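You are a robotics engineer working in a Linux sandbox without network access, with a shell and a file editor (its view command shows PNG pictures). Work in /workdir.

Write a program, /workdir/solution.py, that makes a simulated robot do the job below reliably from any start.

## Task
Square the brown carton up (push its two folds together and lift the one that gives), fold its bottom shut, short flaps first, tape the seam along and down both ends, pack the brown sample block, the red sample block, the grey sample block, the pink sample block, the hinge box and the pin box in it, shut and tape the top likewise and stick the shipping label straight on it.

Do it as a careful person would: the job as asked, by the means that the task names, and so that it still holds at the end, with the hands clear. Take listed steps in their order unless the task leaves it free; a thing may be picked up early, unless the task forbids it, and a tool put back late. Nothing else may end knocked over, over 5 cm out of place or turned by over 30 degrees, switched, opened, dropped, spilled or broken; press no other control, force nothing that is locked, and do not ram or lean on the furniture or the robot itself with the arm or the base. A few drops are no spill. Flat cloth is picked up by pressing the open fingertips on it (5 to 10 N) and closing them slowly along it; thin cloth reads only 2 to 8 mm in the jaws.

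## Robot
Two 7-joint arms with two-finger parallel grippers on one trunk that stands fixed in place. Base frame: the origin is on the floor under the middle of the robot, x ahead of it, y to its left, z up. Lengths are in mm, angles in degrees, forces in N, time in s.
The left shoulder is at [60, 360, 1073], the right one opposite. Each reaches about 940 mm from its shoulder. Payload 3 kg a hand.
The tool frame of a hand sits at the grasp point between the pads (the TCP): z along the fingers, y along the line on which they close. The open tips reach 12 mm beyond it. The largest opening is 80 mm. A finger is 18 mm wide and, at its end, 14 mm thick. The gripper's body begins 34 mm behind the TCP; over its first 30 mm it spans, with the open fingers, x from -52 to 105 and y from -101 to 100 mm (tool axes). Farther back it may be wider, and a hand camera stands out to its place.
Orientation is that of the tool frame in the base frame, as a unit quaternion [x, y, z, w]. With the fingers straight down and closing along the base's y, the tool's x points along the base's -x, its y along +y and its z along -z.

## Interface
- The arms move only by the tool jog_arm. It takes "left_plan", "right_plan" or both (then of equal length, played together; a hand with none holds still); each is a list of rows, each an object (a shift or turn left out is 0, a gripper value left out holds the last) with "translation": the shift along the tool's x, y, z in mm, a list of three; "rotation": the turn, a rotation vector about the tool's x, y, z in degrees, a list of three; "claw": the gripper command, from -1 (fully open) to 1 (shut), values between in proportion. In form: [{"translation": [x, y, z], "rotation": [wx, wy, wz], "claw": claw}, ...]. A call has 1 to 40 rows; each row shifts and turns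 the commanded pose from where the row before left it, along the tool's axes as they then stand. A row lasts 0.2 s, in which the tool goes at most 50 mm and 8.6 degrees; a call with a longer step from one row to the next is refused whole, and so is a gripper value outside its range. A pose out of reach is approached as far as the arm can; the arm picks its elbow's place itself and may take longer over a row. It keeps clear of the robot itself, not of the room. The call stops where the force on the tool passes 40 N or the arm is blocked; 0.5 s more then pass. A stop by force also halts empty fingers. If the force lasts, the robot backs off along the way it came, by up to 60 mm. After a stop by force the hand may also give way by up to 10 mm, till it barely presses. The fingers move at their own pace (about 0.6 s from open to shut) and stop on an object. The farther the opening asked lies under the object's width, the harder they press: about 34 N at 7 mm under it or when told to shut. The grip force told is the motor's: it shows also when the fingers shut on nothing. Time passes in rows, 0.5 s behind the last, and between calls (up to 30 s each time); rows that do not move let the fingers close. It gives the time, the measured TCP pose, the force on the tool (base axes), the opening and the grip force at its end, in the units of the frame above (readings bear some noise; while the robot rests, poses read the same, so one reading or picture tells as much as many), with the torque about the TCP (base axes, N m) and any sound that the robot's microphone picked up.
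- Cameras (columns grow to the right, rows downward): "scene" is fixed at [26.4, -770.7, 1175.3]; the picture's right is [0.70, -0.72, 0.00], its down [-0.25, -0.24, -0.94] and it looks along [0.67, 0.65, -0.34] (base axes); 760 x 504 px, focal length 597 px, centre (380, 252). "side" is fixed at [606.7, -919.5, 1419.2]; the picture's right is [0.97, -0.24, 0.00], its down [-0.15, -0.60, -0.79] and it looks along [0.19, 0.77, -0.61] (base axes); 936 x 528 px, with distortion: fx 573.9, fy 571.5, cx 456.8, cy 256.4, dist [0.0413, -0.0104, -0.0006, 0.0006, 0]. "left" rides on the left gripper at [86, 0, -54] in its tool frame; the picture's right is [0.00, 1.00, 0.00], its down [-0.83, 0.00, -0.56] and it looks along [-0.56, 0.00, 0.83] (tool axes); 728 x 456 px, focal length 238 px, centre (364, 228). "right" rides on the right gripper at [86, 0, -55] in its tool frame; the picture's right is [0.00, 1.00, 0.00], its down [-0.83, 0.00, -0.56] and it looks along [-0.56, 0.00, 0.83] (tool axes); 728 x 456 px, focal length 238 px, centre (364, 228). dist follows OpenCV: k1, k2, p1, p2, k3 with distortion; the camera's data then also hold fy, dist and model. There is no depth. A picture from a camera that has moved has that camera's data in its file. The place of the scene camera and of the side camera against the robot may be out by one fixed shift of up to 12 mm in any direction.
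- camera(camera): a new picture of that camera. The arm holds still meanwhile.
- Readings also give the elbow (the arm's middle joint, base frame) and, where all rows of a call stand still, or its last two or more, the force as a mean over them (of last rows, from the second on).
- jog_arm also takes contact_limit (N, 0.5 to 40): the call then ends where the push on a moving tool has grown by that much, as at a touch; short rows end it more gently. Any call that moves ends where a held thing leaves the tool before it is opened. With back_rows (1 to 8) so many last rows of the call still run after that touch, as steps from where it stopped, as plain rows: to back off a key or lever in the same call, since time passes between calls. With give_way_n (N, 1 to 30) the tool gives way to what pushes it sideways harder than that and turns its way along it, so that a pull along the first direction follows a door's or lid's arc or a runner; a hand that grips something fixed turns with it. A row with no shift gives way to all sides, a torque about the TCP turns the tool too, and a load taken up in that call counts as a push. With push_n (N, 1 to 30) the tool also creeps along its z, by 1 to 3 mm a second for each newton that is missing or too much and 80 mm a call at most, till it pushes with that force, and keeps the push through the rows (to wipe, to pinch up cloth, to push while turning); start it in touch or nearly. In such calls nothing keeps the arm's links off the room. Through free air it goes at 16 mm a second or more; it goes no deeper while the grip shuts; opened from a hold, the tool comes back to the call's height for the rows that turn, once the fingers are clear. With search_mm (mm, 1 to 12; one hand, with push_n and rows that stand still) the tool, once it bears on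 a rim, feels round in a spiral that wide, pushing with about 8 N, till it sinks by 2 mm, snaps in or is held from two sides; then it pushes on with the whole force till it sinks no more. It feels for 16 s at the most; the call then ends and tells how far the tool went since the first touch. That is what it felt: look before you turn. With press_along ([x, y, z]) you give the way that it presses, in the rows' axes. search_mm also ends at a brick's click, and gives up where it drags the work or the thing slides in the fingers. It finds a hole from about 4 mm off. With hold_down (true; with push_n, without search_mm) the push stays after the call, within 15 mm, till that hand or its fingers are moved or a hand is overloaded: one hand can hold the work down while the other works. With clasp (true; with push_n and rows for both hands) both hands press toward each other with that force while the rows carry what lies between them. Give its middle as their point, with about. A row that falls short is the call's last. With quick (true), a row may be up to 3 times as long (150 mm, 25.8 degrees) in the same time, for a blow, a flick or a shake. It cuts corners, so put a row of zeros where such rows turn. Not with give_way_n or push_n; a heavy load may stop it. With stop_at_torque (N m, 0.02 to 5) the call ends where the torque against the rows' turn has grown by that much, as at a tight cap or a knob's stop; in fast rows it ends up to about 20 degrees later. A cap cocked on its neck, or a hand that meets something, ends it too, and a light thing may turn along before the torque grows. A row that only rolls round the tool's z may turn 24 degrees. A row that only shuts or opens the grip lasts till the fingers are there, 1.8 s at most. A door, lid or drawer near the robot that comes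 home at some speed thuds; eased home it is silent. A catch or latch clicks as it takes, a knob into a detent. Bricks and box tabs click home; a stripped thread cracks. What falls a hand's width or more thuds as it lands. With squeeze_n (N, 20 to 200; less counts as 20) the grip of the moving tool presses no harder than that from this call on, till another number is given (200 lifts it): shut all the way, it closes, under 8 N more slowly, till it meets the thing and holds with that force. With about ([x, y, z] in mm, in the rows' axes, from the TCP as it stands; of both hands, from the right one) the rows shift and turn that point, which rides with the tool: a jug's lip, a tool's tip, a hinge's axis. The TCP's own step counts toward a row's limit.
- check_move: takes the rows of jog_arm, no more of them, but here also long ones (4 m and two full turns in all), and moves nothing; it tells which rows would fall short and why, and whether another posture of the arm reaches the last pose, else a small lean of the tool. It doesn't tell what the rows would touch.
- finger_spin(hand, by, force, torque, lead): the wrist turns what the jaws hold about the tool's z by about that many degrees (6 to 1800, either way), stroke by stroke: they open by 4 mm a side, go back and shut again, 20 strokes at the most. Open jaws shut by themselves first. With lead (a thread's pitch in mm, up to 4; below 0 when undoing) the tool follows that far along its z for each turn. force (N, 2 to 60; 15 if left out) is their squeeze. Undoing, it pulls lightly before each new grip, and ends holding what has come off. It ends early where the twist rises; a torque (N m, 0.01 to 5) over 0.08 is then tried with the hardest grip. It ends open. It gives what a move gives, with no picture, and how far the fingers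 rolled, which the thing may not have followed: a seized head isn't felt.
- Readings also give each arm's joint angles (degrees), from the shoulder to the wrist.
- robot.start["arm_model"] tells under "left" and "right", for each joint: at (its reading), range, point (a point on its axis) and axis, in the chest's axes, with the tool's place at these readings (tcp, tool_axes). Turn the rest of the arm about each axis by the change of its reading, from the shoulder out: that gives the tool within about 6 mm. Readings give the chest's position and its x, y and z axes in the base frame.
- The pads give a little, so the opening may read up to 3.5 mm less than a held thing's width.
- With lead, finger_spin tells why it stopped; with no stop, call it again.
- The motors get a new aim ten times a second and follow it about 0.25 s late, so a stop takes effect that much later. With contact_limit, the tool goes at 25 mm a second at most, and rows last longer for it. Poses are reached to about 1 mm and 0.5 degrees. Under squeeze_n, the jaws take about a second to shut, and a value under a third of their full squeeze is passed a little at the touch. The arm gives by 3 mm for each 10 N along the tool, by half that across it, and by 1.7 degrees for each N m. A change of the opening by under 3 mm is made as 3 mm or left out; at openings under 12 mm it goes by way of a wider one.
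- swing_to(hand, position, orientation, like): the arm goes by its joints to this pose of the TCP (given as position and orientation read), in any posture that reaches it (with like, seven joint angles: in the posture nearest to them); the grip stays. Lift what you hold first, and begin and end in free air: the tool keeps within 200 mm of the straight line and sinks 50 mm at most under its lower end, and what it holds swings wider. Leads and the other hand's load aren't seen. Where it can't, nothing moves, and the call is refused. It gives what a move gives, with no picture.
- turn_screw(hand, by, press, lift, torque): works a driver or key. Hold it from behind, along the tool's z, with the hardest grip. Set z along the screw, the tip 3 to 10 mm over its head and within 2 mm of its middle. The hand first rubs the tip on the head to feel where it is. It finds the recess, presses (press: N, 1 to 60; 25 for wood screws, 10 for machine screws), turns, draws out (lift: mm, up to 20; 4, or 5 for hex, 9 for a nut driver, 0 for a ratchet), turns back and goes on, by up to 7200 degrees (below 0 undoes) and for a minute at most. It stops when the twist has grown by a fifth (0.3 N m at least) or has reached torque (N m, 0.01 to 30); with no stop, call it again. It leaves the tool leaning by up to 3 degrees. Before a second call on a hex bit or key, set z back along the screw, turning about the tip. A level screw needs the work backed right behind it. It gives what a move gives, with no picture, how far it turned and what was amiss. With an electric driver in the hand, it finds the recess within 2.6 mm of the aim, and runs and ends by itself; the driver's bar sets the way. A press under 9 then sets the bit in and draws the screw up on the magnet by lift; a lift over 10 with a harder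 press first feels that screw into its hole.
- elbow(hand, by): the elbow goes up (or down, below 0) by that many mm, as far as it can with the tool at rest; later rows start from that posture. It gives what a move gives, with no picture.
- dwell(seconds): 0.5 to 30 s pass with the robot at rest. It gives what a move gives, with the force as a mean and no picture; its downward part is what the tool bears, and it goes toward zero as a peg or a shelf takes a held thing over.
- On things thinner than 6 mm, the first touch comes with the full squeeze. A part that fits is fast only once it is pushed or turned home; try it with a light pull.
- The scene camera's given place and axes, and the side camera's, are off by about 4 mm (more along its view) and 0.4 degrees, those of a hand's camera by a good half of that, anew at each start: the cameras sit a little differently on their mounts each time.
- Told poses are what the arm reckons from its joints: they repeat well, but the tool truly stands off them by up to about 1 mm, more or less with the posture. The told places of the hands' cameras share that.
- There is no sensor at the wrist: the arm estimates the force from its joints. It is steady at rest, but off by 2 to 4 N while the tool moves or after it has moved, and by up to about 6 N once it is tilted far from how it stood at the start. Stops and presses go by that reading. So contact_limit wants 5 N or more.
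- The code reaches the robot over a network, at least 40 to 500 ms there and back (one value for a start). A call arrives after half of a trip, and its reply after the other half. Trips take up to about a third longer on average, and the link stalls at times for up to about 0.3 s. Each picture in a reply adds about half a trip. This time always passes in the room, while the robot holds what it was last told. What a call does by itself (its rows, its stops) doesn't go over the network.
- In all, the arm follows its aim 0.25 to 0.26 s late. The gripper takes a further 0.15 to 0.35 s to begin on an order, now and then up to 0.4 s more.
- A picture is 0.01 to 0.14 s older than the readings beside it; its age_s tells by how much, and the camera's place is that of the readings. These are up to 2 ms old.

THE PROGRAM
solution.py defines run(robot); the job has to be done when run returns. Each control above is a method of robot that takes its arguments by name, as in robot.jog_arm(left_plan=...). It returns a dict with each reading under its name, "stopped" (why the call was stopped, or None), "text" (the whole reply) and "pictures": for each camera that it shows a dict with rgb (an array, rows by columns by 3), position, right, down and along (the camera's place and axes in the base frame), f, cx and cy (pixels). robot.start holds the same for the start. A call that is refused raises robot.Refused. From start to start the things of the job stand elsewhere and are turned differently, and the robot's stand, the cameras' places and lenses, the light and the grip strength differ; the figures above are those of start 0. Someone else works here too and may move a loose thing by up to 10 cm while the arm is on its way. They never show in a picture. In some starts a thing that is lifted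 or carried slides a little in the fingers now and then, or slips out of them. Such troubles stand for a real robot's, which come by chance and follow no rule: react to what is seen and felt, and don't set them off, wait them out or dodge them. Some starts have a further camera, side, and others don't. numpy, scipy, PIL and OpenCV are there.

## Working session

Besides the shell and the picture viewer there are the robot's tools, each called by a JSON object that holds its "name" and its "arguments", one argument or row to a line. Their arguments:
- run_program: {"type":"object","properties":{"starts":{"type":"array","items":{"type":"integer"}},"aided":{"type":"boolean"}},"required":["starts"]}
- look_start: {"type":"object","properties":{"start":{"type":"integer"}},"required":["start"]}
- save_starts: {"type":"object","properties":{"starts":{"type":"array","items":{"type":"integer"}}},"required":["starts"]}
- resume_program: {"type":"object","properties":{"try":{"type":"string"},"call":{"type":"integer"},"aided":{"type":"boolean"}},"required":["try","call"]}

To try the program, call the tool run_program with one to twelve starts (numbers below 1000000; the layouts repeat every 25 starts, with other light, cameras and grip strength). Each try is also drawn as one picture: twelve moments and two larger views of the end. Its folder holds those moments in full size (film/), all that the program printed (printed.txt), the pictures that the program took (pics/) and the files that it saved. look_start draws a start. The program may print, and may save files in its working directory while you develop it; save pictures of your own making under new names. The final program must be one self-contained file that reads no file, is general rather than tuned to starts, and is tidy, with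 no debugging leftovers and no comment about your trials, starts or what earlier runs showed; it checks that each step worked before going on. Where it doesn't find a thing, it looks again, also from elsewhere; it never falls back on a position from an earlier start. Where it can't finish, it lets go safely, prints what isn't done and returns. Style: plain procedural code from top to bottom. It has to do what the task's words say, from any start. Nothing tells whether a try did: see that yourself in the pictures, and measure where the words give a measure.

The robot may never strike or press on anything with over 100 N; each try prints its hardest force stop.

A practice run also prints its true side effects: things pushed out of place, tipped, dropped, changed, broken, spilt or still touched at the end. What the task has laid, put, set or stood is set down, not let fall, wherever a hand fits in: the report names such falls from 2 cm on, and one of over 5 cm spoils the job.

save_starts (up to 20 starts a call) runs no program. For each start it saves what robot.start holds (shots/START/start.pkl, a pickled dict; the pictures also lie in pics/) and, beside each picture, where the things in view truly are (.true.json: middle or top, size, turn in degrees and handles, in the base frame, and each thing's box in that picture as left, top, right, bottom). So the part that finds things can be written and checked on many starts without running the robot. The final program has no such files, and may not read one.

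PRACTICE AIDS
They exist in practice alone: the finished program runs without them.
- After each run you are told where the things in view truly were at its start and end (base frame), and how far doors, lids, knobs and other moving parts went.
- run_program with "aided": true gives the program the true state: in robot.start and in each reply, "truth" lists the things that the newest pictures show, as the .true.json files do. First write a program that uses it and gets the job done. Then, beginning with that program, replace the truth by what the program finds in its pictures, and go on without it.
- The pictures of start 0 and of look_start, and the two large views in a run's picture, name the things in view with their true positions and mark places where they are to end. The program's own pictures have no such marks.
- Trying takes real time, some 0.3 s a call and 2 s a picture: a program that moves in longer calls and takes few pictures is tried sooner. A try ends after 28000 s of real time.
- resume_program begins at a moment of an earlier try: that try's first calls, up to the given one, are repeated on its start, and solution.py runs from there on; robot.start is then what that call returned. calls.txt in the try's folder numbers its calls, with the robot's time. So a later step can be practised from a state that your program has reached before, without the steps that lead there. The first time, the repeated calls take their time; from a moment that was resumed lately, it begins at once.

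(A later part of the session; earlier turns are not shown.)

{"name": "run_program", "arguments": {
  "starts": [204,206,215,216,222,224,212,213],
  "aided": true
}}

```text
start 204: the program ran to its end; ended at 985 s after 512 calls; force stops 0; side effects: none; picture: runs/089_start204/film.png
truly, at the start (base frame, mm): brown carton middle [735.0, -205.0, 742.0], turned -90.0 degrees; sample block middle [601.0, -5.0, 751.0], turned -87.0 degrees; brown carton inside top [690.0, -205.0, 828.0], turned -90.0 degrees; sample block middle [601.0, 100.0, 751.0], turned -92.0 degrees; sample block middle [681.0, -5.0, 751.0], turned -93.0 degrees; sample block middle [681.0, 100.0, 751.0], turned -88.0 degrees; hinge box middle [761.0, -5.0, 756.0], turned -88.0 degrees; pin box middle [730.0, 184.0, 756.0], turned 19.0 degrees; shipping label middle [865.0, 25.0, 815.0], turned -90.0 degrees; brown carton front bottom flap middle [641.0, -205.0, 742.0], turned to 0.0 degrees (shut 90.0, open 0.0); brown carton back bottom flap middle [641.0, -375.0, 752.0], turned to 0.0 degrees (shut 90.0, open 0.0); brown carton left bottom flap middle [645.0, -170.0, 749.0], turned to 0.0 degrees (shut 90.0, open 0.0); brown carton right bottom flap middle [645.0, -410.0, 745.0], turned to -0.0 degrees (shut 90.0, open 0.0); brown carton back wall middle [735.0, -375.0, 752.0], turned to 178.0 degrees (shut 90.0, open 0.0); brown carton left wall middle [735.0, -170.0, 749.0], turned to 2.0 degrees (shut 90.0, open 0.0); brown carton right wall middle [735.0, -411.0, 745.0], turned to 2.0 degrees (shut 90.0, open 0.0)
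truly, at the end (base frame, mm): brown carton middle [696.0, -262.0, 792.0], turned -55.0 degrees; sample block middle [659.0, -289.0, 754.0], turned 36.0 degrees; brown carton inside top [625.0, -312.0, 748.0], turned -55.0 degrees; sample block middle [591.0, -338.0, 755.0], turned 35.0 degrees; sample block middle [663.0, -288.0, 776.0], turned 35.0 degrees; sample block middle [590.0, -339.0, 777.0], turned 36.0 degrees; hinge box middle [659.0, -290.0, 803.0], turned 36.0 degrees; pin box middle [592.0, -338.0, 804.0], turned -145.0 degrees; shipping label middle [595.0, -343.0, 845.0], turned -145.0 degrees; red tape gun middle [730.0, -627.0, 769.0], turned 10.0 degrees; brown carton left top flap middle [583.0, -249.0, 838.0], turned to 91.2 degrees (shut 90.0, open 0.0); brown carton right wall middle [697.0, -414.0, 792.0], turned to 87.7 degrees (shut 90.0, open 0.0); brown carton right top flap middle [671.0, -380.0, 838.0], turned to 91.0 degrees (shut 90.0, open 0.0); brown carton left wall middle [556.0, -215.0, 792.0], turned to 87.7 degrees (shut 90.0, open 0.0); brown carton front top flap middle [660.0, -287.0, 843.0], turned to 90.2 degrees (shut 90.0, open 0.0); brown carton right bottom flap middle [671.0, -380.0, 745.0], turned to 89.7 degrees (shut 90.0, open 0.0)
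truly, parts that move: brown carton front bottom flap turns from 90 (shut) to 0 (open) degrees: 0 at the start, 0 to 90.3 on the way, 90 at the end; brown carton back bottom flap turns from 90 (shut) to 0 (open) degrees: 0 at the start, -2.7 to 90.3 on the way, 90 at the end; brown carton left bottom flap turns from 90 (shut) to 0 (open) degrees: 0 at the start, -0.1 to 172 on the way, 89.7 at the end; brown carton right bottom flap turns from 90 (shut) to 0 (open) degrees: -0 at the start, -0.1 to 172 on the way, 89.7 at the end; brown carton back wall turns from 90 (shut) to 0 (open) degrees: 178 at the start, 85.2 to 178 on the way, 92.3 at the end; brown carton left wall turns from 90 (shut) to 0 (open) degrees: 2 at the start, 2 to 94.8 on the way, 87.7 at the end; brown carton right wall turns from 90 (shut) to 0 (open) degrees: 2 at the start, 2 to 94.8 on the way, 87.7 at the end; brown carton back top flap turns from 90 (shut) to 0 (open) degrees: 0 at the start, 0 to 90.3 on the way, 90.2 at the end
[224 415s] whole True [0, 0, 0, 4, 0] 171.1
[464 888s] whole True [0, 0, 0, 2, 0] 172.9
The carton is packed, taped and labelled.
[512 985s] press_label@510 put_gun_back@512 label [-42.9  -3.8   0.2] thuds []

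start 206: the program ran to its end; ended at 1575 s after 787 calls; force stops 0; side effects: none; picture: runs/089_start206/film.png
truly, at the start (base frame, mm): brown carton middle [709.0, -138.0, 742.0], turned -91.0 degrees; sample block middle [591.0, 50.0, 751.0], turned 172.0 degrees; brown carton inside top [665.0, -137.0, 828.0], turned -91.0 degrees; sample block middle [595.0, 133.0, 751.0], turned 22.0 degrees; sample block middle [685.0, 45.0, 751.0], turned -105.0 degrees; sample block middle [683.0, 146.0, 751.0], turned -80.0 degrees; hinge box middle [776.0, 91.0, 756.0], turned -72.0 degrees; pin box middle [764.0, 193.0, 756.0], turned 126.0 degrees; shipping label middle [869.0, 68.0, 815.0], turned -99.0 degrees; brown carton front bottom flap middle [615.0, -135.0, 742.0], turned to 0.0 degrees (shut 90.0, open 0.0); brown carton left bottom flap middle [620.0, -100.0, 749.0], turned to 0.0 degrees (shut 90.0, open 0.0); brown carton back bottom flap middle [611.0, -305.0, 752.0], turned to 0.0 degrees (shut 90.0, open 0.0); brown carton left wall middle [710.0, -103.0, 749.0], turned to 2.0 degrees (shut 90.0, open 0.0); brown carton right bottom flap middle [614.0, -341.0, 745.0], turned to -0.0 degrees (shut 90.0, open 0.0); brown carton back wall middle [705.0, -307.0, 752.0], turned to 178.0 degrees (shut 90.0, open 0.0); brown carton right wall middle [704.0, -343.0, 745.0], turned to 2.0 degrees (shut 90.0, open 0.0)
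truly, at the end (base frame, mm): brown carton middle [739.0, -207.0, 792.0], turned -41.0 degrees; sample block middle [709.0, -241.0, 754.0], turned 49.0 degrees; brown carton inside top [682.0, -273.0, 748.0], turned -41.0 degrees; sample block middle [654.0, -306.0, 754.0], turned -131.0 degrees; sample block middle [712.0, -239.0, 776.0], turned 48.0 degrees; sample block middle [652.0, -307.0, 776.0], turned 49.0 degrees; hinge box middle [710.0, -241.0, 803.0], turned 49.0 degrees; pin box middle [653.0, -306.0, 803.0], turned 49.0 degrees; shipping label middle [869.0, 68.0, 815.0], turned -99.0 degrees; brown carton right top flap middle [743.0, -327.0, 839.0], turned to 90.8 degrees (shut 90.0, open 0.0); brown carton back top flap middle [658.0, -310.0, 843.0], turned to 90.3 degrees (shut 90.0, open 0.0); brown carton left top flap middle [626.0, -222.0, 839.0], turned to 90.4 degrees (shut 90.0, open 0.0); brown carton right wall middle [776.0, -355.0, 792.0], turned to 87.8 degrees (shut 90.0, open 0.0); red tape gun middle [753.0, -549.0, 769.0], turned 23.0 degrees; brown carton front top flap middle [710.0, -240.0, 843.0], turned to 90.3 degrees (shut 90.0, open 0.0); brown carton left wall middle [592.0, -195.0, 792.0], turned to 87.8 degrees (shut 90.0, open 0.0)
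truly, parts that move: brown carton front bottom flap turns from 90 (shut) to 0 (open) degrees: 0 at the start, 0 to 90.3 on the way, 90 at the end; brown carton left bottom flap turns from 90 (shut) to 0 (open) degrees: 0 at the start, -0.2 to 171.1 on the way, 89.7 at the end; brown carton back bottom flap turns from 90 (shut) to 0 (open) degrees: 0 at the start, -2.7 to 90.3 on the way, 90 at the end; brown carton left wall turns from 90 (shut) to 0 (open) degrees: 2 at the start, 2 to 95.4 on the way, 87.8 at the end; brown carton right bottom flap turns from 90 (shut) to 0 (open) degrees: -0 at the start, -0 to 172 on the way, 89.7 at the end; brown carton back wall turns from 90 (shut) to 0 (open) degrees: 178 at the start, 84.6 to 178 on the way, 92.2 at the end; brown carton right wall turns from 90 (shut) to 0 (open) degrees: 2 at the start, 2 to 95.4 on the way, 87.8 at the end; brown carton right top flap turns from 90 (shut) to 0 (open) degrees: -0 at the start, -0.4 to 172 on the way, 90.8 at the end
[161 330s] whole False [0, 0, 0, 4, 0] 173.2
tape_seam: the tape has a gap
[248 509s] whole True [0, 0, 0, 2, 0] 168.2
[535 1053s] whole False [0, 0, 0, 6, 0] 171.9
tape_seam: the tape has a gap
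[615 1219s] whole False [0, 0, 0, 6, 0] 171.2
tape_seam: the tape has a gap
[694 1385s] whole False [0, 0, 0, 4, 0] 170.5
tape_seam: the tape has a gap
[784 1570s] whole False [0, 0, 0, 6, 0] 171.0
tape_seam: the tape has a gap
Stopped, because it went wrong four times. Not done: tape the top, carry it to the labelling place, take the label, lay it on the carton, press it down, put the tape gun back.
[787 1574s] fold_short_flaps2@454 fold_long_flaps2@461 label None thuds []

start 215: the program ran to its end; ended at 1003 s after 514 calls; force stops 1, the hardest at 40 N; side effects: none; picture: runs/089_start215/film.png
truly, at the start (base frame, mm): brown carton middle [706.0, -183.0, 742.0], turned -99.0 degrees; sample block middle [595.0, 101.0, 751.0], turned 25.0 degrees; brown carton inside top [662.0, -176.0, 828.0], turned -99.0 degrees; sample block middle [585.0, 231.0, 751.0], turned 93.0 degrees; sample block middle [670.0, 16.0, 751.0], turned 174.0 degrees; sample block middle [697.0, 108.0, 751.0], turned 116.0 degrees; hinge box middle [784.0, 63.0, 756.0], turned 92.0 degrees; pin box middle [712.0, 266.0, 756.0], turned -9.0 degrees; shipping label middle [891.0, 45.0, 815.0], turned -60.0 degrees; brown carton left bottom flap middle [622.0, -134.0, 749.0], turned to 0.0 degrees (shut 90.0, open 0.0); brown carton front bottom flap middle [613.0, -168.0, 742.0], turned to 0.0 degrees (shut 90.0, open 0.0); brown carton back bottom flap middle [586.0, -336.0, 752.0], turned to 0.0 degrees (shut 90.0, open 0.0); brown carton right bottom flap middle [585.0, -371.0, 745.0], turned to -0.0 degrees (shut 90.0, open 0.0); brown carton left wall middle [711.0, -148.0, 749.0], turned to 2.0 degrees (shut 90.0, open 0.0); brown carton back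 wall middle [679.0, -351.0, 752.0], turned to 178.0 degrees (shut 90.0, open 0.0); brown carton right wall middle [673.0, -386.0, 745.0], turned to 2.0 degrees (shut 90.0, open 0.0)
truly, at the end (base frame, mm): brown carton middle [694.0, -263.0, 792.0], turned -54.0 degrees; sample block middle [661.0, -293.0, 754.0], turned 35.0 degrees; brown carton inside top [625.0, -315.0, 748.0], turned -54.0 degrees; sample block middle [590.0, -342.0, 755.0], turned -145.0 degrees; sample block middle [661.0, -293.0, 776.0], turned -146.0 degrees; sample block middle [590.0, -342.0, 776.0], turned 35.0 degrees; hinge box middle [659.0, -293.0, 803.0], turned -145.0 degrees; pin box middle [592.0, -343.0, 803.0], turned 36.0 degrees; shipping label middle [596.0, -346.0, 845.0], turned -144.0 degrees; red tape gun middle [841.0, -590.0, 769.0], turned 0.0 degrees; brown carton right wall middle [699.0, -415.0, 792.0], turned to 87.8 degrees (shut 90.0, open 0.0); brown carton right top flap middle [672.0, -382.0, 839.0], turned to 90.7 degrees (shut 90.0, open 0.0); brown carton left top flap middle [581.0, -253.0, 839.0], turned to 90.7 degrees (shut 90.0, open 0.0); brown carton front top flap middle [660.0, -289.0, 843.0], turned to 90.2 degrees (shut 90.0, open 0.0); brown carton right bottom flap middle [672.0, -382.0, 745.0], turned to 89.7 degrees (shut 90.0, open 0.0); brown carton left wall middle [554.0, -219.0, 792.0], turned to 87.8 degrees (shut 90.0, open 0.0)
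truly, parts that move: brown carton left bottom flap turns from 90 (shut) to 0 (open) degrees: 0 at the start, 0 to 172 on the way, 89.7 at the end; brown carton front bottom flap turns from 90 (shut) to 0 (open) degrees: 0 at the start, 0 to 90.3 on the way, 90 at the end; brown carton back bottom flap turns from 90 (shut) to 0 (open) degrees: 0 at the start, -2.7 to 90.3 on the way, 90 at the end; brown carton right bottom flap turns from 90 (shut) to 0 (open) degrees: -0 at the start, -0.5 to 172 on the way, 89.7 at the end; brown carton left wall turns from 90 (shut) to 0 (open) degrees: 2 at the start, 2 to 94.1 on the way, 87.8 at the end; brown carton back wall turns from 90 (shut) to 0 (open) degrees: 178 at the start, 85.9 to 178 on the way, 92.2 at the end; brown carton right wall turns from 90 (shut) to 0 (open) degrees: 2 at the start, 2 to 94.1 on the way, 87.8 at the end; brown carton back top flap turns from 90 (shut) to 0 (open) degrees: 0 at the start, 0 to 90.3 on the way, 90.2 at the end
[161 334s] whole True [0, 2, 0, 2, 0] 171.2
[466 903s] whole True [0, 0, 0, 0, 0] 172.4
The carton is packed, taped and labelled.
[514 1003s] press_label@512 put_gun_back@514 label [-38.3  -5.2   0.7] thuds []

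start 216: the program ran to its end; ended at 1127 s after 519 calls; force stops 0; side effects: none; picture: runs/089_start216/film.png
truly, at the start (base frame, mm): brown carton middle [735.0, -105.0, 742.0], turned -90.0 degrees; sample block middle [676.0, 275.0, 751.0], turned 176.0 degrees; brown carton inside top [690.0, -105.0, 828.0], turned -90.0 degrees; sample block middle [597.0, 145.0, 751.0], turned 132.0 degrees; sample block middle [681.0, 95.0, 751.0], turned -93.0 degrees; sample block middle [814.0, 250.0, 751.0], turned 127.0 degrees; hinge box middle [761.0, 95.0, 756.0], turned -88.0 degrees; pin box middle [591.0, 282.0, 756.0], turned 88.0 degrees; shipping label middle [865.0, 125.0, 815.0], turned -90.0 degrees; brown carton front bottom flap middle [641.0, -105.0, 742.0], turned to 0.0 degrees (shut 90.0, open 0.0); brown carton left bottom flap middle [645.0, -70.0, 749.0], turned to 0.0 degrees (shut 90.0, open 0.0); brown carton back bottom flap middle [641.0, -275.0, 752.0], turned to 0.0 degrees (shut 90.0, open 0.0); brown carton right bottom flap middle [645.0, -310.0, 745.0], turned to -0.0 degrees (shut 90.0, open 0.0); brown carton left wall middle [735.0, -70.0, 749.0], turned to 2.0 degrees (shut 90.0, open 0.0); brown carton back wall middle [735.0, -275.0, 752.0], turned to 178.0 degrees (shut 90.0, open 0.0); label feeder middle [891.0, 125.0, 777.0], turned -90.0 degrees
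truly, at the end (base frame, mm): brown carton middle [696.0, -264.0, 792.0], turned -54.0 degrees; sample block middle [661.0, -294.0, 754.0], turned 35.0 degrees; brown carton inside top [625.0, -315.0, 748.0], turned -54.0 degrees; sample block middle [594.0, -341.0, 754.0], turned 36.0 degrees; sample block middle [664.0, -291.0, 776.0], turned -144.0 degrees; sample block middle [594.0, -343.0, 776.0], turned 37.0 degrees; hinge box middle [662.0, -293.0, 803.0], turned -144.0 degrees; shipping label middle [595.0, -340.0, 845.0], turned -144.0 degrees; red tape gun middle [728.0, -528.0, 769.0], turned 10.0 degrees; brown carton right wall middle [698.0, -416.0, 792.0], turned to 87.7 degrees (shut 90.0, open 0.0); brown carton right top flap middle [672.0, -382.0, 838.0], turned to 91.6 degrees (shut 90.0, open 0.0); brown carton back top flap middle [594.0, -346.0, 843.0], turned to 90.2 degrees (shut 90.0, open 0.0); brown carton right bottom flap middle [672.0, -382.0, 745.0], turned to 89.7 degrees (shut 90.0, open 0.0); brown carton back wall middle [559.0, -371.0, 792.0], turned to 92.3 degrees (shut 90.0, open 0.0); brown carton left top flap middle [583.0, -253.0, 838.0], turned to 91.6 degrees (shut 90.0, open 0.0); brown carton front top flap middle [661.0, -289.0, 843.0], turned to 90.3 degrees (shut 90.0, open 0.0)
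truly, parts that move: brown carton front bottom flap turns from 90 (shut) to 0 (open) degrees: 0 at the start, 0 to 90.3 on the way, 90 at the end; brown carton left bottom flap turns from 90 (shut) to 0 (open) degrees: 0 at the start, -0.1 to 172 on the way, 89.7 at the end; brown carton back bottom flap turns from 90 (shut) to 0 (open) degrees: 0 at the start, -2.6 to 90.3 on the way, 90 at the end; brown carton right bottom flap turns from 90 (shut) to 0 (open) degrees: -0 at the start, -0.1 to 170.9 on the way, 89.7 at the end; brown carton left wall turns from 90 (shut) to 0 (open) degrees: 2 at the start, 2 to 95 on the way, 87.7 at the end; brown carton back wall turns from 90 (shut) to 0 (open) degrees: 178 at the start, 85 to 178 on the way, 92.3 at the end; brown carton right wall turns from 90 (shut) to 0 (open) degrees: 2 at the start, 2 to 95 on the way, 87.7 at the end; brown carton left top flap turns from 90 (shut) to 0 (open) degrees: 0 at the start, -0.5 to 172 on the way, 91.6 at the end
[160 370s] whole True [0, 0, 0, 2, 0] 170.7
[471 1020s] whole True [0, 0, 0, 4, 0] 170.4
The carton is packed, taped and labelled.
[519 1126s] press_label@517 put_gun_back@519 label [-39.3   2.1  -0.2] thuds ['220bring_item', '348bring_item']

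start 222: the program ran to its end; ended at 1108 s after 493 calls; force stops 1, the hardest at 43 N; side effects: none; picture: runs/089_start222/film.png
truly, at the start (base frame, mm): brown carton middle [735.0, -205.0, 742.0], turned -90.0 degrees; sample block middle [580.0, -14.0, 751.0], turned 14.0 degrees; brown carton inside top [690.0, -205.0, 828.0], turned -90.0 degrees; sample block middle [579.0, 80.0, 751.0], turned -1.0 degrees; sample block middle [672.0, 195.0, 751.0], turned 164.0 degrees; sample block middle [775.0, 88.0, 751.0], turned -119.0 degrees; hinge box middle [761.0, -5.0, 756.0], turned -88.0 degrees; pin box middle [696.0, -14.0, 756.0], turned -80.0 degrees; shipping label middle [865.0, 25.0, 815.0], turned -90.0 degrees; brown carton front bottom flap middle [641.0, -205.0, 742.0], turned to 0.0 degrees (shut 90.0, open 0.0); brown carton left bottom flap middle [645.0, -170.0, 749.0], turned to 0.0 degrees (shut 90.0, open 0.0); brown carton back bottom flap middle [641.0, -375.0, 752.0], turned to 0.0 degrees (shut 90.0, open 0.0); brown carton right bottom flap middle [645.0, -410.0, 745.0], turned to -0.0 degrees (shut 90.0, open 0.0); brown carton left wall middle [735.0, -170.0, 749.0], turned to 2.0 degrees (shut 90.0, open 0.0); brown carton back wall middle [735.0, -375.0, 752.0], turned to 178.0 degrees (shut 90.0, open 0.0); brown carton right wall middle [735.0, -411.0, 745.0], turned to 2.0 degrees (shut 90.0, open 0.0)
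truly, at the end (base frame, mm): brown carton middle [650.0, -324.0, 876.0], turned -37.0 degrees; sample block middle [581.0, 239.0, 751.0], turned 90.0 degrees; brown carton inside top [702.0, -255.0, 921.0], turned -37.0 degrees; sample block middle [579.0, 80.0, 751.0], turned -1.0 degrees; sample block middle [672.0, 195.0, 751.0], turned 164.0 degrees; sample block middle [775.0, 88.0, 751.0], turned -119.0 degrees; hinge box middle [775.0, 211.0, 756.0], turned -90.0 degrees; pin box middle [669.0, 30.0, 756.0], turned -90.0 degrees; shipping label middle [865.0, 25.0, 815.0], turned -90.0 degrees; brown carton right bottom flap middle [768.0, -302.0, 922.0], turned to 91.0 degrees (shut 90.0, open 0.0); brown carton front bottom flap middle [676.0, -290.0, 927.0], turned to 90.3 degrees (shut 90.0, open 0.0); brown carton right wall middle [802.0, -329.0, 876.0], turned to 87.7 degrees (shut 90.0, open 0.0); brown carton back bottom flap middle [733.0, -223.0, 927.0], turned to 90.3 degrees (shut 90.0, open 0.0); brown carton left bottom flap middle [640.0, -211.0, 922.0], turned to 92.0 degrees (shut 90.0, open 0.0); brown carton left wall middle [607.0, -184.0, 876.0], turned to 87.7 degrees (shut 90.0, open 0.0); brown carton right top flap middle [802.0, -329.0, 787.0], turned to -0.0 degrees (shut 90.0, open 0.0)
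truly, parts that move: brown carton front bottom flap turns from 90 (shut) to 0 (open) degrees: 0 at the start, 0 to 90.3 on the way, 90.3 at the end; brown carton left bottom flap turns from 90 (shut) to 0 (open) degrees: 0 at the start, -0.1 to 172 on the way, 92 at the end; brown carton back bottom flap turns from 90 (shut) to 0 (open) degrees: 0 at the start, -2.7 to 90.3 on the way, 90.3 at the end; brown carton right bottom flap turns from 90 (shut) to 0 (open) degrees: -0 at the start, -0 to 172 on the way, 91 at the end; brown carton left wall turns from 90 (shut) to 0 (open) degrees: 2 at the start, 2 to 106.7 on the way, 87.7 at the end; brown carton back wall turns from 90 (shut) to 0 (open) degrees: 178 at the start, 73.3 to 178 on the way, 92.3 at the end; brown carton right wall turns from 90 (shut) to 0 (open) degrees: 2 at the start, 2 to 106.7 on the way, 87.7 at the end; brown carton back top flap turns from 90 (shut) to 0 (open) degrees: 0 at the start, 0 to 0.4 on the way, 0.4 at the end
open_carton: stopped in row 19 (right hand): the force on the tool passed its limit at 43 N (the readings are from after the stop); the commanded pose is now the measured one
tape_seam: the tape was not cut
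[318 688s] whole False [2, 0, 0, 2, 0, 0, 0, 0, 2, 0] 169.9
tape_seam: the tape has a gap
[395 866s] whole False [0, 0, 0, 2, 0] 168.6
tape_seam: the tape has a gap
[491 1105s] whole False [2, 0, 0, 2, 0] 170.1
tape_seam: the tape has a gap
Stopped, because it went wrong four times. Not done: tape the bottom, lay the tape gun aside again, turn the carton over, pack it, carry it to the taping place, fold the top's short flaps, fold the top's long flaps, tape the top, carry it to the labelling place, take the label, lay it on the carton, press it down, put the tape gun back.
[493 1108s] fold_short_flaps@153 fold_long_flaps@160 label None thuds []

start 224: the program ran to its end; ended at 1014 s after 494 calls; force stops 0; side effects: none; picture: runs/089_start224/film.png
truly, at the start (base frame, mm): brown carton middle [735.0, -155.0, 742.0], turned -90.0 degrees; sample block middle [564.0, -53.0, 751.0], turned 89.0 degrees; brown carton inside top [690.0, -155.0, 828.0], turned -90.0 degrees; sample block middle [597.0, 240.0, 751.0], turned -170.0 degrees; sample block middle [666.0, 52.0, 751.0], turned 93.0 degrees; sample block middle [681.0, 150.0, 751.0], turned -88.0 degrees; hinge box middle [720.0, 232.0, 756.0], turned -173.0 degrees; pin box middle [773.0, 26.0, 756.0], turned -157.0 degrees; shipping label middle [865.0, 75.0, 815.0], turned -90.0 degrees; brown carton back bottom flap middle [641.0, -325.0, 752.0], turned to 0.0 degrees (shut 90.0, open 0.0); brown carton right bottom flap middle [645.0, -360.0, 745.0], turned to -0.0 degrees (shut 90.0, open 0.0); brown carton back wall middle [735.0, -325.0, 752.0], turned to 178.0 degrees (shut 90.0, open 0.0); brown carton front bottom flap middle [641.0, -155.0, 742.0], turned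 to 0.0 degrees (shut 90.0, open 0.0); brown carton right wall middle [735.0, -360.0, 745.0], turned to 2.0 degrees (shut 90.0, open 0.0); brown carton left bottom flap middle [645.0, -120.0, 749.0], turned to 0.0 degrees (shut 90.0, open 0.0); brown carton left wall middle [735.0, -120.0, 749.0], turned to 2.0 degrees (shut 90.0, open 0.0)
truly, at the end (base frame, mm): brown carton middle [694.0, -264.0, 792.0], turned -54.0 degrees; sample block middle [661.0, -292.0, 754.0], turned -144.0 degrees; brown carton inside top [624.0, -315.0, 748.0], turned -54.0 degrees; sample block middle [591.0, -343.0, 755.0], turned 36.0 degrees; sample block middle [661.0, -291.0, 776.0], turned -144.0 degrees; sample block middle [592.0, -343.0, 776.0], turned 37.0 degrees; hinge box middle [659.0, -292.0, 803.0], turned -144.0 degrees; pin box middle [593.0, -342.0, 803.0], turned 36.0 degrees; shipping label middle [594.0, -345.0, 845.0], turned -144.0 degrees; red tape gun middle [732.0, -577.0, 769.0], turned 10.0 degrees; brown carton right wall middle [698.0, -416.0, 792.0], turned to 87.7 degrees (shut 90.0, open 0.0); brown carton right top flap middle [671.0, -382.0, 838.0], turned to 91.2 degrees (shut 90.0, open 0.0); brown carton left top flap middle [581.0, -253.0, 839.0], turned to 90.8 degrees (shut 90.0, open 0.0); brown carton back top flap middle [593.0, -346.0, 843.0], turned to 90.2 degrees (shut 90.0, open 0.0); brown carton right bottom flap middle [671.0, -382.0, 745.0], turned to 89.7 degrees (shut 90.0, open 0.0); brown carton back wall middle [558.0, -371.0, 792.0], turned to 92.3 degrees (shut 90.0, open 0.0)
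truly, parts that move: brown carton back bottom flap turns from 90 (shut) to 0 (open) degrees: 0 at the start, -2.6 to 90.3 on the way, 90 at the end; brown carton right bottom flap turns from 90 (shut) to 0 (open) degrees: -0 at the start, -0 to 172 on the way, 89.7 at the end; brown carton back wall turns from 90 (shut) to 0 (open) degrees: 178 at the start, 85.9 to 178 on the way, 92.3 at the end; brown carton front bottom flap turns from 90 (shut) to 0 (open) degrees: 0 at the start, 0 to 90.3 on the way, 90 at the end; brown carton right wall turns from 90 (shut) to 0 (open) degrees: 2 at the start, 2 to 94.1 on the way, 87.7 at the end; brown carton left bottom flap turns from 90 (shut) to 0 (open) degrees: 0 at the start, 0 to 172 on the way, 89.7 at the end; brown carton left wall turns from 90 (shut) to 0 (open) degrees: 2 at the start, 2 to 94.1 on the way, 87.7 at the end; brown carton right top flap turns from 90 (shut) to 0 (open) degrees: -0 at the start, -0.1 to 172 on the way, 91.2 at the end
[177 372s] whole True [0, 0, 0, 2, 0] 170.8
[446 908s] whole True [0, 0, 0, 4, 0] 172.7
The carton is packed, taped and labelled.
[494 1014s] press_label@492 put_gun_back@494 label [-41.2   0.2  -1.2] thuds []

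start 212: the program ran to its end; ended at 1137 s after 616 calls; force stops 2, the hardest at 40 N; side effects: none; picture: runs/089_start212/film.png
truly, at the start (base frame, mm): brown carton middle [730.0, -267.0, 742.0], turned -72.0 degrees; sample block middle [575.0, -89.0, 751.0], turned 75.0 degrees; brown carton inside top [688.0, -281.0, 828.0], turned -72.0 degrees; sample block middle [607.0, 88.0, 751.0], turned 0.0 degrees; sample block middle [667.0, -14.0, 751.0], turned -15.0 degrees; sample block middle [625.0, 175.0, 751.0], turned 117.0 degrees; hinge box middle [765.0, -40.0, 756.0], turned -92.0 degrees; pin box middle [783.0, 129.0, 756.0], turned -101.0 degrees; shipping label middle [861.0, -14.0, 815.0], turned -106.0 degrees; brown carton left bottom flap middle [634.0, -262.0, 749.0], turned to 0.0 degrees (shut 90.0, open 0.0); brown carton front bottom flap middle [641.0, -296.0, 742.0], turned to 0.0 degrees (shut 90.0, open 0.0); brown carton left wall middle [719.0, -234.0, 749.0], turned to 2.0 degrees (shut 90.0, open 0.0); brown carton back bottom flap middle [694.0, -458.0, 752.0], turned to 0.0 degrees (shut 90.0, open 0.0); brown carton left top flap middle [805.0, -206.0, 749.0], turned to 0.0 degrees (shut 90.0, open 0.0); label feeder middle [886.0, -22.0, 777.0], turned -106.0 degrees; brown carton right bottom flap middle [708.0, -490.0, 745.0], turned to -0.0 degrees (shut 90.0, open 0.0)
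truly, at the end (base frame, mm): brown carton middle [695.0, -261.0, 792.0], turned -54.0 degrees; sample block middle [659.0, -289.0, 754.0], turned 37.0 degrees; brown carton inside top [624.0, -312.0, 748.0], turned -54.0 degrees; sample block middle [591.0, -339.0, 754.0], turned -144.0 degrees; sample block middle [661.0, -288.0, 776.0], turned -144.0 degrees; sample block middle [590.0, -340.0, 776.0], turned 36.0 degrees; hinge box middle [658.0, -290.0, 803.0], turned 36.0 degrees; pin box middle [590.0, -340.0, 803.0], turned -144.0 degrees; shipping label middle [596.0, -342.0, 845.0], turned -145.0 degrees; brown carton left top flap middle [582.0, -250.0, 839.0], turned to 90.4 degrees (shut 90.0, open 0.0); red tape gun middle [700.0, -661.0, 789.0], turned 6.0 degrees; brown carton front top flap middle [660.0, -286.0, 843.0], turned to 90.2 degrees (shut 90.0, open 0.0); brown carton left wall middle [555.0, -215.0, 792.0], turned to 87.7 degrees (shut 90.0, open 0.0); brown carton right top flap middle [671.0, -379.0, 839.0], turned to 90.6 degrees (shut 90.0, open 0.0); brown carton right wall middle [697.0, -414.0, 792.0], turned to 87.7 degrees (shut 90.0, open 0.0); brown carton back top flap middle [592.0, -342.0, 843.0], turned to 90.2 degrees (shut 90.0, open 0.0)
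truly, parts that move: brown carton left bottom flap turns from 90 (shut) to 0 (open) degrees: 0 at the start, -0.3 to 172 on the way, 89.7 at the end; brown carton front bottom flap turns from 90 (shut) to 0 (open) degrees: 0 at the start, 0 to 90.3 on the way, 90 at the end; brown carton left wall turns from 90 (shut) to 0 (open) degrees: 2 at the start, 2 to 94.8 on the way, 87.7 at the end; brown carton back bottom flap turns from 90 (shut) to 0 (open) degrees: 0 at the start, -2.8 to 90.3 on the way, 90 at the end; brown carton left top flap turns from 90 (shut) to 0 (open) degrees: 0 at the start, -0.2 to 172 on the way, 90.4 at the end; brown carton right bottom flap turns from 90 (shut) to 0 (open) degrees: -0 at the start, -0.5 to 172 on the way, 89.7 at the end; brown carton back wall turns from 90 (shut) to 0 (open) degrees: 178 at the start, 85.2 to 178 on the way, 92.3 at the end; brown carton right wall turns from 90 (shut) to 0 (open) degrees: 2 at the start, 2 to 94.8 on the way, 87.7 at the end
clear_carton_area: stopped in row 1 (left hand): the force on the tool passed its limit at 40 N (the readings are from after the stop); the commanded pose is now the measured one
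[242 465s] whole True [0, 0, 0, 2, 0] 170.8
[484 936s] whole True [0, 0, 0, 4, 0] 171.9
put_gun_back: the tape gun was not found
put_gun_back: the tape gun was not found
put_gun_back: the tape gun was not found
put_gun_back: the tape gun was not found
Stopped, because it went wrong four times. Not done: put the tape gun back.
[616 1137s] lay_label@517 press_label@530 label [-39.6  -2.7  -0.6] thuds ['233carry_gun', '476carry_gun']

start 213: the program ran to its end; ended at 949 s after 485 calls; force stops 0; side effects: none; picture: runs/089_start213/film.png
truly, at the start (base frame, mm): brown carton middle [740.0, -123.0, 742.0], turned -90.0 degrees; sample block middle [619.0, 150.0, 751.0], turned -170.0 degrees; brown carton inside top [695.0, -123.0, 828.0], turned -90.0 degrees; sample block middle [591.0, 262.0, 751.0], turned 110.0 degrees; sample block middle [785.0, 60.0, 751.0], turned 94.0 degrees; sample block middle [670.0, 77.0, 751.0], turned -177.0 degrees; hinge box middle [667.0, 296.0, 756.0], turned 96.0 degrees; pin box middle [731.0, 179.0, 756.0], turned -153.0 degrees; shipping label middle [913.0, 89.0, 815.0], turned -109.0 degrees; brown carton back bottom flap middle [646.0, -293.0, 752.0], turned to 0.0 degrees (shut 90.0, open 0.0); brown carton front bottom flap middle [646.0, -123.0, 742.0], turned to 0.0 degrees (shut 90.0, open 0.0); brown carton left bottom flap middle [650.0, -88.0, 749.0], turned to 0.0 degrees (shut 90.0, open 0.0); brown carton right bottom flap middle [650.0, -328.0, 745.0], turned to -0.0 degrees (shut 90.0, open 0.0); brown carton back wall middle [740.0, -293.0, 752.0], turned to 178.0 degrees (shut 90.0, open 0.0); brown carton left wall middle [740.0, -88.0, 749.0], turned to 2.0 degrees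 (shut 90.0, open 0.0); brown carton right wall middle [740.0, -328.0, 745.0], turned to 2.0 degrees (shut 90.0, open 0.0)
truly, at the end (base frame, mm): brown carton middle [695.0, -265.0, 792.0], turned -54.0 degrees; sample block middle [660.0, -293.0, 754.0], turned -144.0 degrees; brown carton inside top [625.0, -316.0, 748.0], turned -54.0 degrees; sample block middle [591.0, -343.0, 754.0], turned 36.0 degrees; sample block middle [661.0, -292.0, 776.0], turned 36.0 degrees; sample block middle [591.0, -343.0, 776.0], turned 36.0 degrees; hinge box middle [660.0, -293.0, 803.0], turned 36.0 degrees; pin box middle [591.0, -343.0, 803.0], turned 35.0 degrees; shipping label middle [594.0, -341.0, 845.0], turned -144.0 degrees; red tape gun middle [767.0, -540.0, 769.0], turned 7.0 degrees; brown carton right wall middle [698.0, -417.0, 792.0], turned to 87.7 degrees (shut 90.0, open 0.0); brown carton right top flap middle [671.0, -383.0, 839.0], turned to 90.8 degrees (shut 90.0, open 0.0); brown carton right bottom flap middle [671.0, -383.0, 745.0], turned to 89.7 degrees (shut 90.0, open 0.0); brown carton back top flap middle [593.0, -347.0, 843.0], turned to 90.2 degrees (shut 90.0, open 0.0); brown carton back wall middle [558.0, -372.0, 792.0], turned to 92.3 degrees (shut 90.0, open 0.0); brown carton left top flap middle [582.0, -254.0, 838.0], turned to 91.0 degrees (shut 90.0, open 0.0)
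truly, parts that move: brown carton back bottom flap turns from 90 (shut) to 0 (open) degrees: 0 at the start, -2.6 to 90.3 on the way, 90 at the end; brown carton front bottom flap turns from 90 (shut) to 0 (open) degrees: 0 at the start, 0 to 90.3 on the way, 90 at the end; brown carton left bottom flap turns from 90 (shut) to 0 (open) degrees: 0 at the start, 0 to 171.3 on the way, 89.7 at the end; brown carton right bottom flap turns from 90 (shut) to 0 (open) degrees: -0 at the start, -0 to 172 on the way, 89.7 at the end; brown carton back wall turns from 90 (shut) to 0 (open) degrees: 178 at the start, 86 to 178 on the way, 92.3 at the end; brown carton left wall turns from 90 (shut) to 0 (open) degrees: 2 at the start, 2 to 94 on the way, 87.7 at the end; brown carton right wall turns from 90 (shut) to 0 (open) degrees: 2 at the start, 2 to 94 on the way, 87.7 at the end; brown carton right top flap turns from 90 (shut) to 0 (open) degrees: -0 at the start, -0.5 to 172 on the way, 90.8 at the end
[161 333s] whole True [0, 0, 0, 4, 0] 172.7
[437 854s] whole True [0, 0, 0, 4, 0] 171.6
The carton is packed, taped and labelled.
[485 949s] press_label@483 put_gun_back@485 label [-38.9   1.   -0.1] thuds []
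```

```bash
cd /workdir
grep -n "take_bearings\| roll " runs/089_start206/trace.txt | sed -n 1,12p | cut -c1-250; echo; sed -n '/feel_gun_length/,$p' runs/089_start206/trace.txt | head -22 | cut -c1-250; echo; sed -n '/feel_gun_length/,$p' runs/089_start213/trace.txt | head -16 | cut -c1-250
```

```text
85:115 236.1 roll [911, -425, 987] F[0.7, 1.1, -3.5] T[0.12, -0.4, 0.03] o22.0 q[-31, 65, 30, 58, 76, 59, 96]  
87:117 239.2 roll [901, -417, 1009] F[2.7, -0.3, -5.9] T[-0.04, -0.82, -0.13] o22.8 q[-33, 60, 32, 64, 78, 58, 95]  
88:118 240.5 roll [901, -417, 1027] F[3.4, -0.5, -4.5] T[-0.05, -0.74, -0.01] o22.8 q[-33, 59, 32, 65, 78, 58, 96]  
89:119 242.1 roll [901, -417, 1048] F[2.6, -1.2, -4.5] T[-0.16, -0.7, -0.08] o22.8 q[-33, 57, 32, 65, 78, 58, 98]  
90:120 247.7 roll [813, -350, 1121] F[0.6, 1.6, -3.4] T[0.03, -0.21, 0.05] o22.0 q[-43, 33, 41, 96, 90, 55, 54]  
92:122 250.1 roll [806, -344, 1115] F[1.0, 0.1, 4.5] T[0.24, -0.01, 0.12] o22.0 q[-43, 32, 41, 98, 92, 54, 52]  heard: rip
93:123 251.7 roll [790, -332, 1115] F[1.3, 0.9, 2.3] T[0.34, -0.15, -0.01] o22.0 q[-45, 30, 42, 102, 95, 54, 50]  heard: rip
94:124 253.3 roll [775, -320, 1115] F[1.2, 0.4, 2.5] T[0.34, -0.17, 0.03] o22.0 q[-46, 27, 43, 106, 97, 55, 48]  heard: rip
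95:125 254.8 roll [758, -308, 1115] F[0.9, 0.4, 3.3] T[0.3, -0.15, 0.01] o22.0 q[-47, 24, 44, 110, 100, 55, 47]  heard: rip
96:126 256.4 roll [743, -296, 1115] F[0.9, 0.6, 3.5] T[0.35, -0.18, 0.0] o22.0 q[-48, 21, 45, 114, 102, 56, 45]  heard: rip
97:127 258.0 roll [727, -284, 1115] F[1.5, 0.5, 3.7] T[0.33, -0.2, 0.03] o22.0 q[-48, 18, 46, 117, 105, 57, 44]  heard: rip
102:132 267.9 roll [711, -272, 1115] F[2.0, 0.3, 5.9] T[0.16, -0.07, 0.05] o22.0 q[-49, 14, 47, 121, 108, 58, 43]  heard: rip

110 225.6 feel_gun_length [767, -371, 1146] F[0.8, 0.8, -5.1] T[0.39, -0.26, 0.06] o22.0 q[-50, 24, 42, 105, 93, 59, 54]  
112 228.9 feel_gun_length [767, -371, 1114] F[0.9, 0.8, -0.6] T[0.4, -0.25, 0.07] o22.0 q[-49, 26, 41, 106, 93, 59, 51] stopped in row 13 (right hand): the force on the tool changed by as much as was asked; the 
113 230.0 feel_gun_length [614, -198, 943] F[-3.1, -2.8, 18.2] T[0.28, -0.21, 0.13] o36.0 q[37, 39, 8, 92, -16, 19, 14]  
114 231.4 feel_gun_length [767, -371, 1134] F[-0.2, 0.3, -4.9] T[0.26, -0.37, -0.06] o22.0 q[-50, 25, 41, 106, 93, 60, 53]  
115 236.1 roll [911, -425, 987] F[0.7, 1.1, -3.5] T[0.12, -0.4, 0.03] o22.0 q[-31, 65, 30, 58, 76, 59, 96]  
116 237.2 settle   
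117 239.2 roll [901, -417, 1009] F[2.7, -0.3, -5.9] T[-0.04, -0.82, -0.13] o22.8 q[-33, 60, 32, 64, 78, 58, 95]  
118 240.5 roll [901, -417, 1027] F[3.4, -0.5, -4.5] T[-0.05, -0.74, -0.01] o22.8 q[-33, 59, 32, 65, 78, 58, 96]  
119 242.1 roll [901, -417, 1048] F[2.6, -1.2, -4.5] T[-0.16, -0.7, -0.08] o22.8 q[-33, 57, 32, 65, 78, 58, 98]  
120 247.7 roll [813, -350, 1121] F[0.6, 1.6, -3.4] T[0.03, -0.21, 0.05] o22.0 q[-43, 33, 41, 96, 90, 55, 54]  
121 248.7 settle   
122 250.1 roll [806, -344, 1115] F[1.0, 0.1, 4.5] T[0.24, -0.01, 0.12] o22.0 q[-43, 32, 41, 98, 92, 54, 52]  heard: rip
123 251.7 roll [790, -332, 1115] F[1.3, 0.9, 2.3] T[0.34, -0.15, -0.01] o22.0 q[-45, 30, 42, 102, 95, 54, 50]  heard: rip
124 253.3 roll [775, -320, 1115] F[1.2, 0.4, 2.5] T[0.34, -0.17, 0.03] o22.0 q[-46, 27, 43, 106, 97, 55, 48]  heard: rip
125 254.8 roll [758, -308, 1115] F[0.9, 0.4, 3.3] T[0.3, -0.15, 0.01] o22.0 q[-47, 24, 44, 110, 100, 55, 47]  heard: rip
126 256.4 roll [743, -296, 1115] F[0.9, 0.6, 3.5] T[0.35, -0.18, 0.0] o22.0 q[-48, 21, 45, 114, 102, 56, 45]  heard: rip
127 258.0 roll [727, -284, 1115] F[1.5, 0.5, 3.7] T[0.33, -0.2, 0.03] o22.0 q[-48, 18, 46, 117, 105, 57, 44]  heard: rip
128 262.8 steady_carton [704, -144, 976] F[-2.6, -2.7, -0.9] T[0.05, -0.35, 0.22] o0.0 q[2, 68, 57, 57, -11, 59, -100]  
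129 264.1 steady_carton [685, -168, 954] F[-0.9, -4.0, -2.5] T[0.15, -0.25, 0.12] o0.0 q[4, 68, 56, 60, -11, 55, -99]  
130 265.2 settle   
131 266.4 steady_carton [685, -168, 944] F[-2.8, -1.8, 11.1] T[0.21, 0.02, 0.13] o0.0 q[4, 69, 56, 60, -11, 54, -99]  
132 267.9 roll [711, -272, 1115] F[2.0, 0.3, 5.9] T[0.16, -0.07, 0.05] o22.0 q[-49, 14, 47, 121, 108, 58, 43]  heard: rip

110 227.6 feel_gun_length [767, -374, 1145] F[0.9, 1.9, -4.4] T[0.04, 0.02, -0.26] o22.0 q[-50, 25, 42, 104, 90, 61, 56]  
112 230.9 feel_gun_length [767, -373, 1114] F[0.8, 0.8, 0.2] T[0.07, 0.1, -0.28] o22.0 q[-49, 28, 41, 105, 91, 61, 52] stopped in row 13 (right hand): the force on the tool changed by as much as was asked; the 
113 232.1 feel_gun_length [608, -203, 943] F[-3.9, 0.0, 17.7] T[-0.07, 0.02, 0.0] o35.8 q[39, 39, 7, 92, -19, 20, 20]  
114 233.4 feel_gun_length [766, -373, 1133] F[1.2, 0.5, -3.7] T[-0.14, 0.04, -0.26] o22.0 q[-50, 26, 41, 105, 91, 61, 54]  
115 238.2 roll [912, -422, 986] F[0.7, 1.1, -3.0] T[-0.16, 0.15, -0.31] o22.0 q[-30, 67, 30, 56, 75, 61, 98]  
116 239.2 settle   
117 241.2 roll [901, -415, 1008] F[3.1, -1.0, -4.1] T[-0.3, -0.42, -0.55] o22.3 q[-32, 61, 31, 63, 76, 60, 96]  heard: rip
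118 242.6 roll [901, -415, 1026] F[4.7, -1.0, -4.8] T[-0.38, -0.47, -0.29] o22.3 q[-33, 60, 32, 64, 76, 60, 97]  heard: rip
119 244.1 roll [901, -415, 1047] F[3.6, -1.6, -4.7] T[-0.19, -0.35, -0.33] o22.3 q[-33, 58, 32, 64, 76, 59, 98]  heard: rip
120 249.7 roll [811, -350, 1120] F[1.2, 0.5, -3.7] T[0.09, 0.12, -0.32] o22.0 q[-43, 34, 40, 95, 88, 56, 55]  
121 250.7 settle   
122 252.8 roll [804, -346, 1114] F[1.8, 1.0, 4.7] T[0.11, 0.34, -0.23] o22.0 q[-44, 33, 41, 97, 89, 56, 54]  heard: rip
123 254.4 roll [788, -334, 1114] F[2.6, -0.9, 7.7] T[0.14, 0.52, -0.17] o22.0 q[-45, 30, 42, 102, 92, 56, 52]  heard: rip
124 255.9 roll [772, -322, 1114] F[2.6, -1.0, 7.2] T[0.11, 0.34, -0.08] o22.0 q[-46, 27, 43, 106, 94, 57, 50]  heard: rip
125 257.5 roll [755, -310, 1114] F[2.5, 0.4, 8.6] T[0.11, 0.41, -0.15] o22.0 q[-47, 24, 44, 110, 97, 57, 48]  heard: rip
126 259.1 roll [740, -299, 1114] F[2.3, -0.1, 9.3] T[-0.03, 0.37, -0.29] o22.0 q[-48, 22, 45, 113, 100, 58, 47]  heard: rip
```

```bash
cd /workdir; grep -h "push_folds\|back_off" runs/089_start222/trace.txt | head -30 | cut -c1-330
```

```text
98 155.7 push_folds [672, -75, 864] F[-0.4, 1.7, 0.4] T[-0.07, 0.01, 0.1] o19.8 q[22, 52, 20, 72, -19, 59, -46] | [666, -521, 868] F[2.4, 0.2, 0.5] T[-0.12, 0.3, -0.08] o20.2 q[2, 30, -18, 110, 13, 42, 68]  
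99 157.7 push_folds [672, -74, 784] F[-0.9, -0.4, 1.8] T[0.07, -0.21, 0.02] o19.8 q[23, 60, 18, 70, -20, 53, -46] | [665, -522, 788] F[1.3, -0.3, 0.3] T[-0.18, 0.11, 0.01] o20.2 q[0, 39, -15, 108, 17, 34, 65]  
100 159.8 push_folds [672, -75, 754] F[-1.3, -0.3, -0.6] T[0.06, -0.2, -0.03] o19.8 q[24, 64, 17, 68, -20, 51, -46] | [665, -523, 758] F[0.7, -1.2, 0.4] T[-0.09, 0.16, -0.17] o20.2 q[-1, 43, -14, 107, 18, 32, 64]  
101 161.6 push_folds [656, -86, 753] F[0.0, 4.7, -0.8] T[0.05, -0.1, 0.04] o20.0 q[25, 63, 18, 70, -20, 50, -43] | [655, -514, 758] F[2.4, -4.2, -0.3] T[-0.29, 0.28, -0.03] o20.5 q[0, 42, -14, 110, 18, 30, 64]  
102 163.2 push_folds [661, -87, 752] F[-1.8, 29.3, 3.6] T[0.32, -0.27, -0.2] o19.8 q[25, 64, 17, 68, -21, 52, -44] | [653, -514, 759] F[1.5, -29.8, -0.4] T[-0.39, 0.14, 0.03] o20.2 q[1, 41, -14, 111, 17, 30, 65]  
103 165.0 push_folds [660, -87, 752] F[-1.8, 29.3, 3.5] T[0.28, -0.25, -0.15] o19.8 q[25, 64, 17, 68, -21, 52, -44] | [654, -513, 778] F[1.4, -29.6, 2.4] T[-0.5, 0.26, 0.01] o20.5 q[2, 39, -16, 112, 17, 31, 66]  
104 166.8 push_folds [659, -87, 752] F[0.3, 19.1, 1.7] T[0.26, 0.02, -0.15] o19.8 q[25, 64, 17, 68, -20, 52, -44] | [655, -509, 795] F[0.7, -19.4, 1.9] T[-0.31, 0.06, 0.05] o20.2 q[2, 37, -16, 112, 16, 33, 66]  
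105 168.6 push_folds [658, -96, 752] F[-0.7, 15.2, 0.2] T[0.0, 0.04, -0.16] o19.8 q[26, 65, 17, 67, -20, 52, -43] | [655, -514, 812] F[2.6, -13.8, 2.4] T[-0.45, 0.31, -0.06] o20.0 q[2, 35, -17, 112, 16, 34, 66]  
106 171.0 push_folds [658, -116, 753] F[0.2, 12.6, -2.3] T[-0.1, 0.1, -0.03] o19.8 q[26, 66, 19, 65, -19, 50, -44] | [656, -522, 840] F[1.1, -10.1, 3.2] T[-0.32, 0.02, 0.0] o20.2 q[2, 32, -18, 112, 14, 38, 66]  
107 173.4 push_folds [658, -143, 756] F[-1.0, 12.3, -1.5] T[0.04, 0.05, -0.01] o19.8 q[21, 67, 25, 68, -15, 40, -49] | [655, -528, 872] F[0.9, -10.0, 6.6] T[-0.22, 0.06, -0.11] o20.2 q[2, 29, -19, 112, 13, 41, 66]  
108 177.9 push_folds [658, -158, 755] F[0.7, 2.1, -0.8] T[-0.02, 0.07, 0.08] o19.8 q[20, 69, 28, 68, -13, 36, -51] | [660, -417, 921] F[0.2, -0.9, 3.1] T[-0.08, 0.18, -0.19] o20.7 q[12, 21, -18, 116, 9, 44, 78] stopped in row 19 (right hand): the force on the tool passed its limit at 43 N (the readin 
109 179.2 back_off [657, -159, 756] F[1.0, 1.6, -0.4] T[0.07, 0.11, -0.04] o29.9 q[20, 69, 28, 68, -13, 36, -51]  
110 183.3 back_off [656, -160, 1081] F[-0.8, 0.2, -1.7] T[0.05, -0.15, 0.04] o29.9 q[17, 44, 34, 63, -8, 64, -47]  
111 185.2 back_off [660, -416, 922] F[2.1, -1.7, 1.6] T[-0.11, 0.19, -0.17] o30.1 q[12, 21, -18, 116, 9, 45, 78]  
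112 187.8 back_off [659, -417, 1079] F[1.3, 0.4, -1.0] T[-0.38, 0.26, -0.18] o30.4 q[13, 9, -20, 106, 4, 65, 82]  
319 689.9 back_off [766, -458, 1079] F[2.1, -0.7, -0.6] T[-0.08, 0.26, -0.17] o49.9 q[-28, 51, 29, 44, 3, 102, -117]  
396 868.7 back_off [765, -451, 1061] F[2.2, -0.6, 0.9] T[0.0, 0.21, 0.16] o49.9 q[-30, 51, 33, 50, 0, 98, -117]  
492 1106.9 back_off [766, -442, 1079] F[3.3, 1.0, -0.3] T[-0.12, 0.34, -0.14] o49.9 q[-31, 48, 35, 52, 0, 96, -112]  
```

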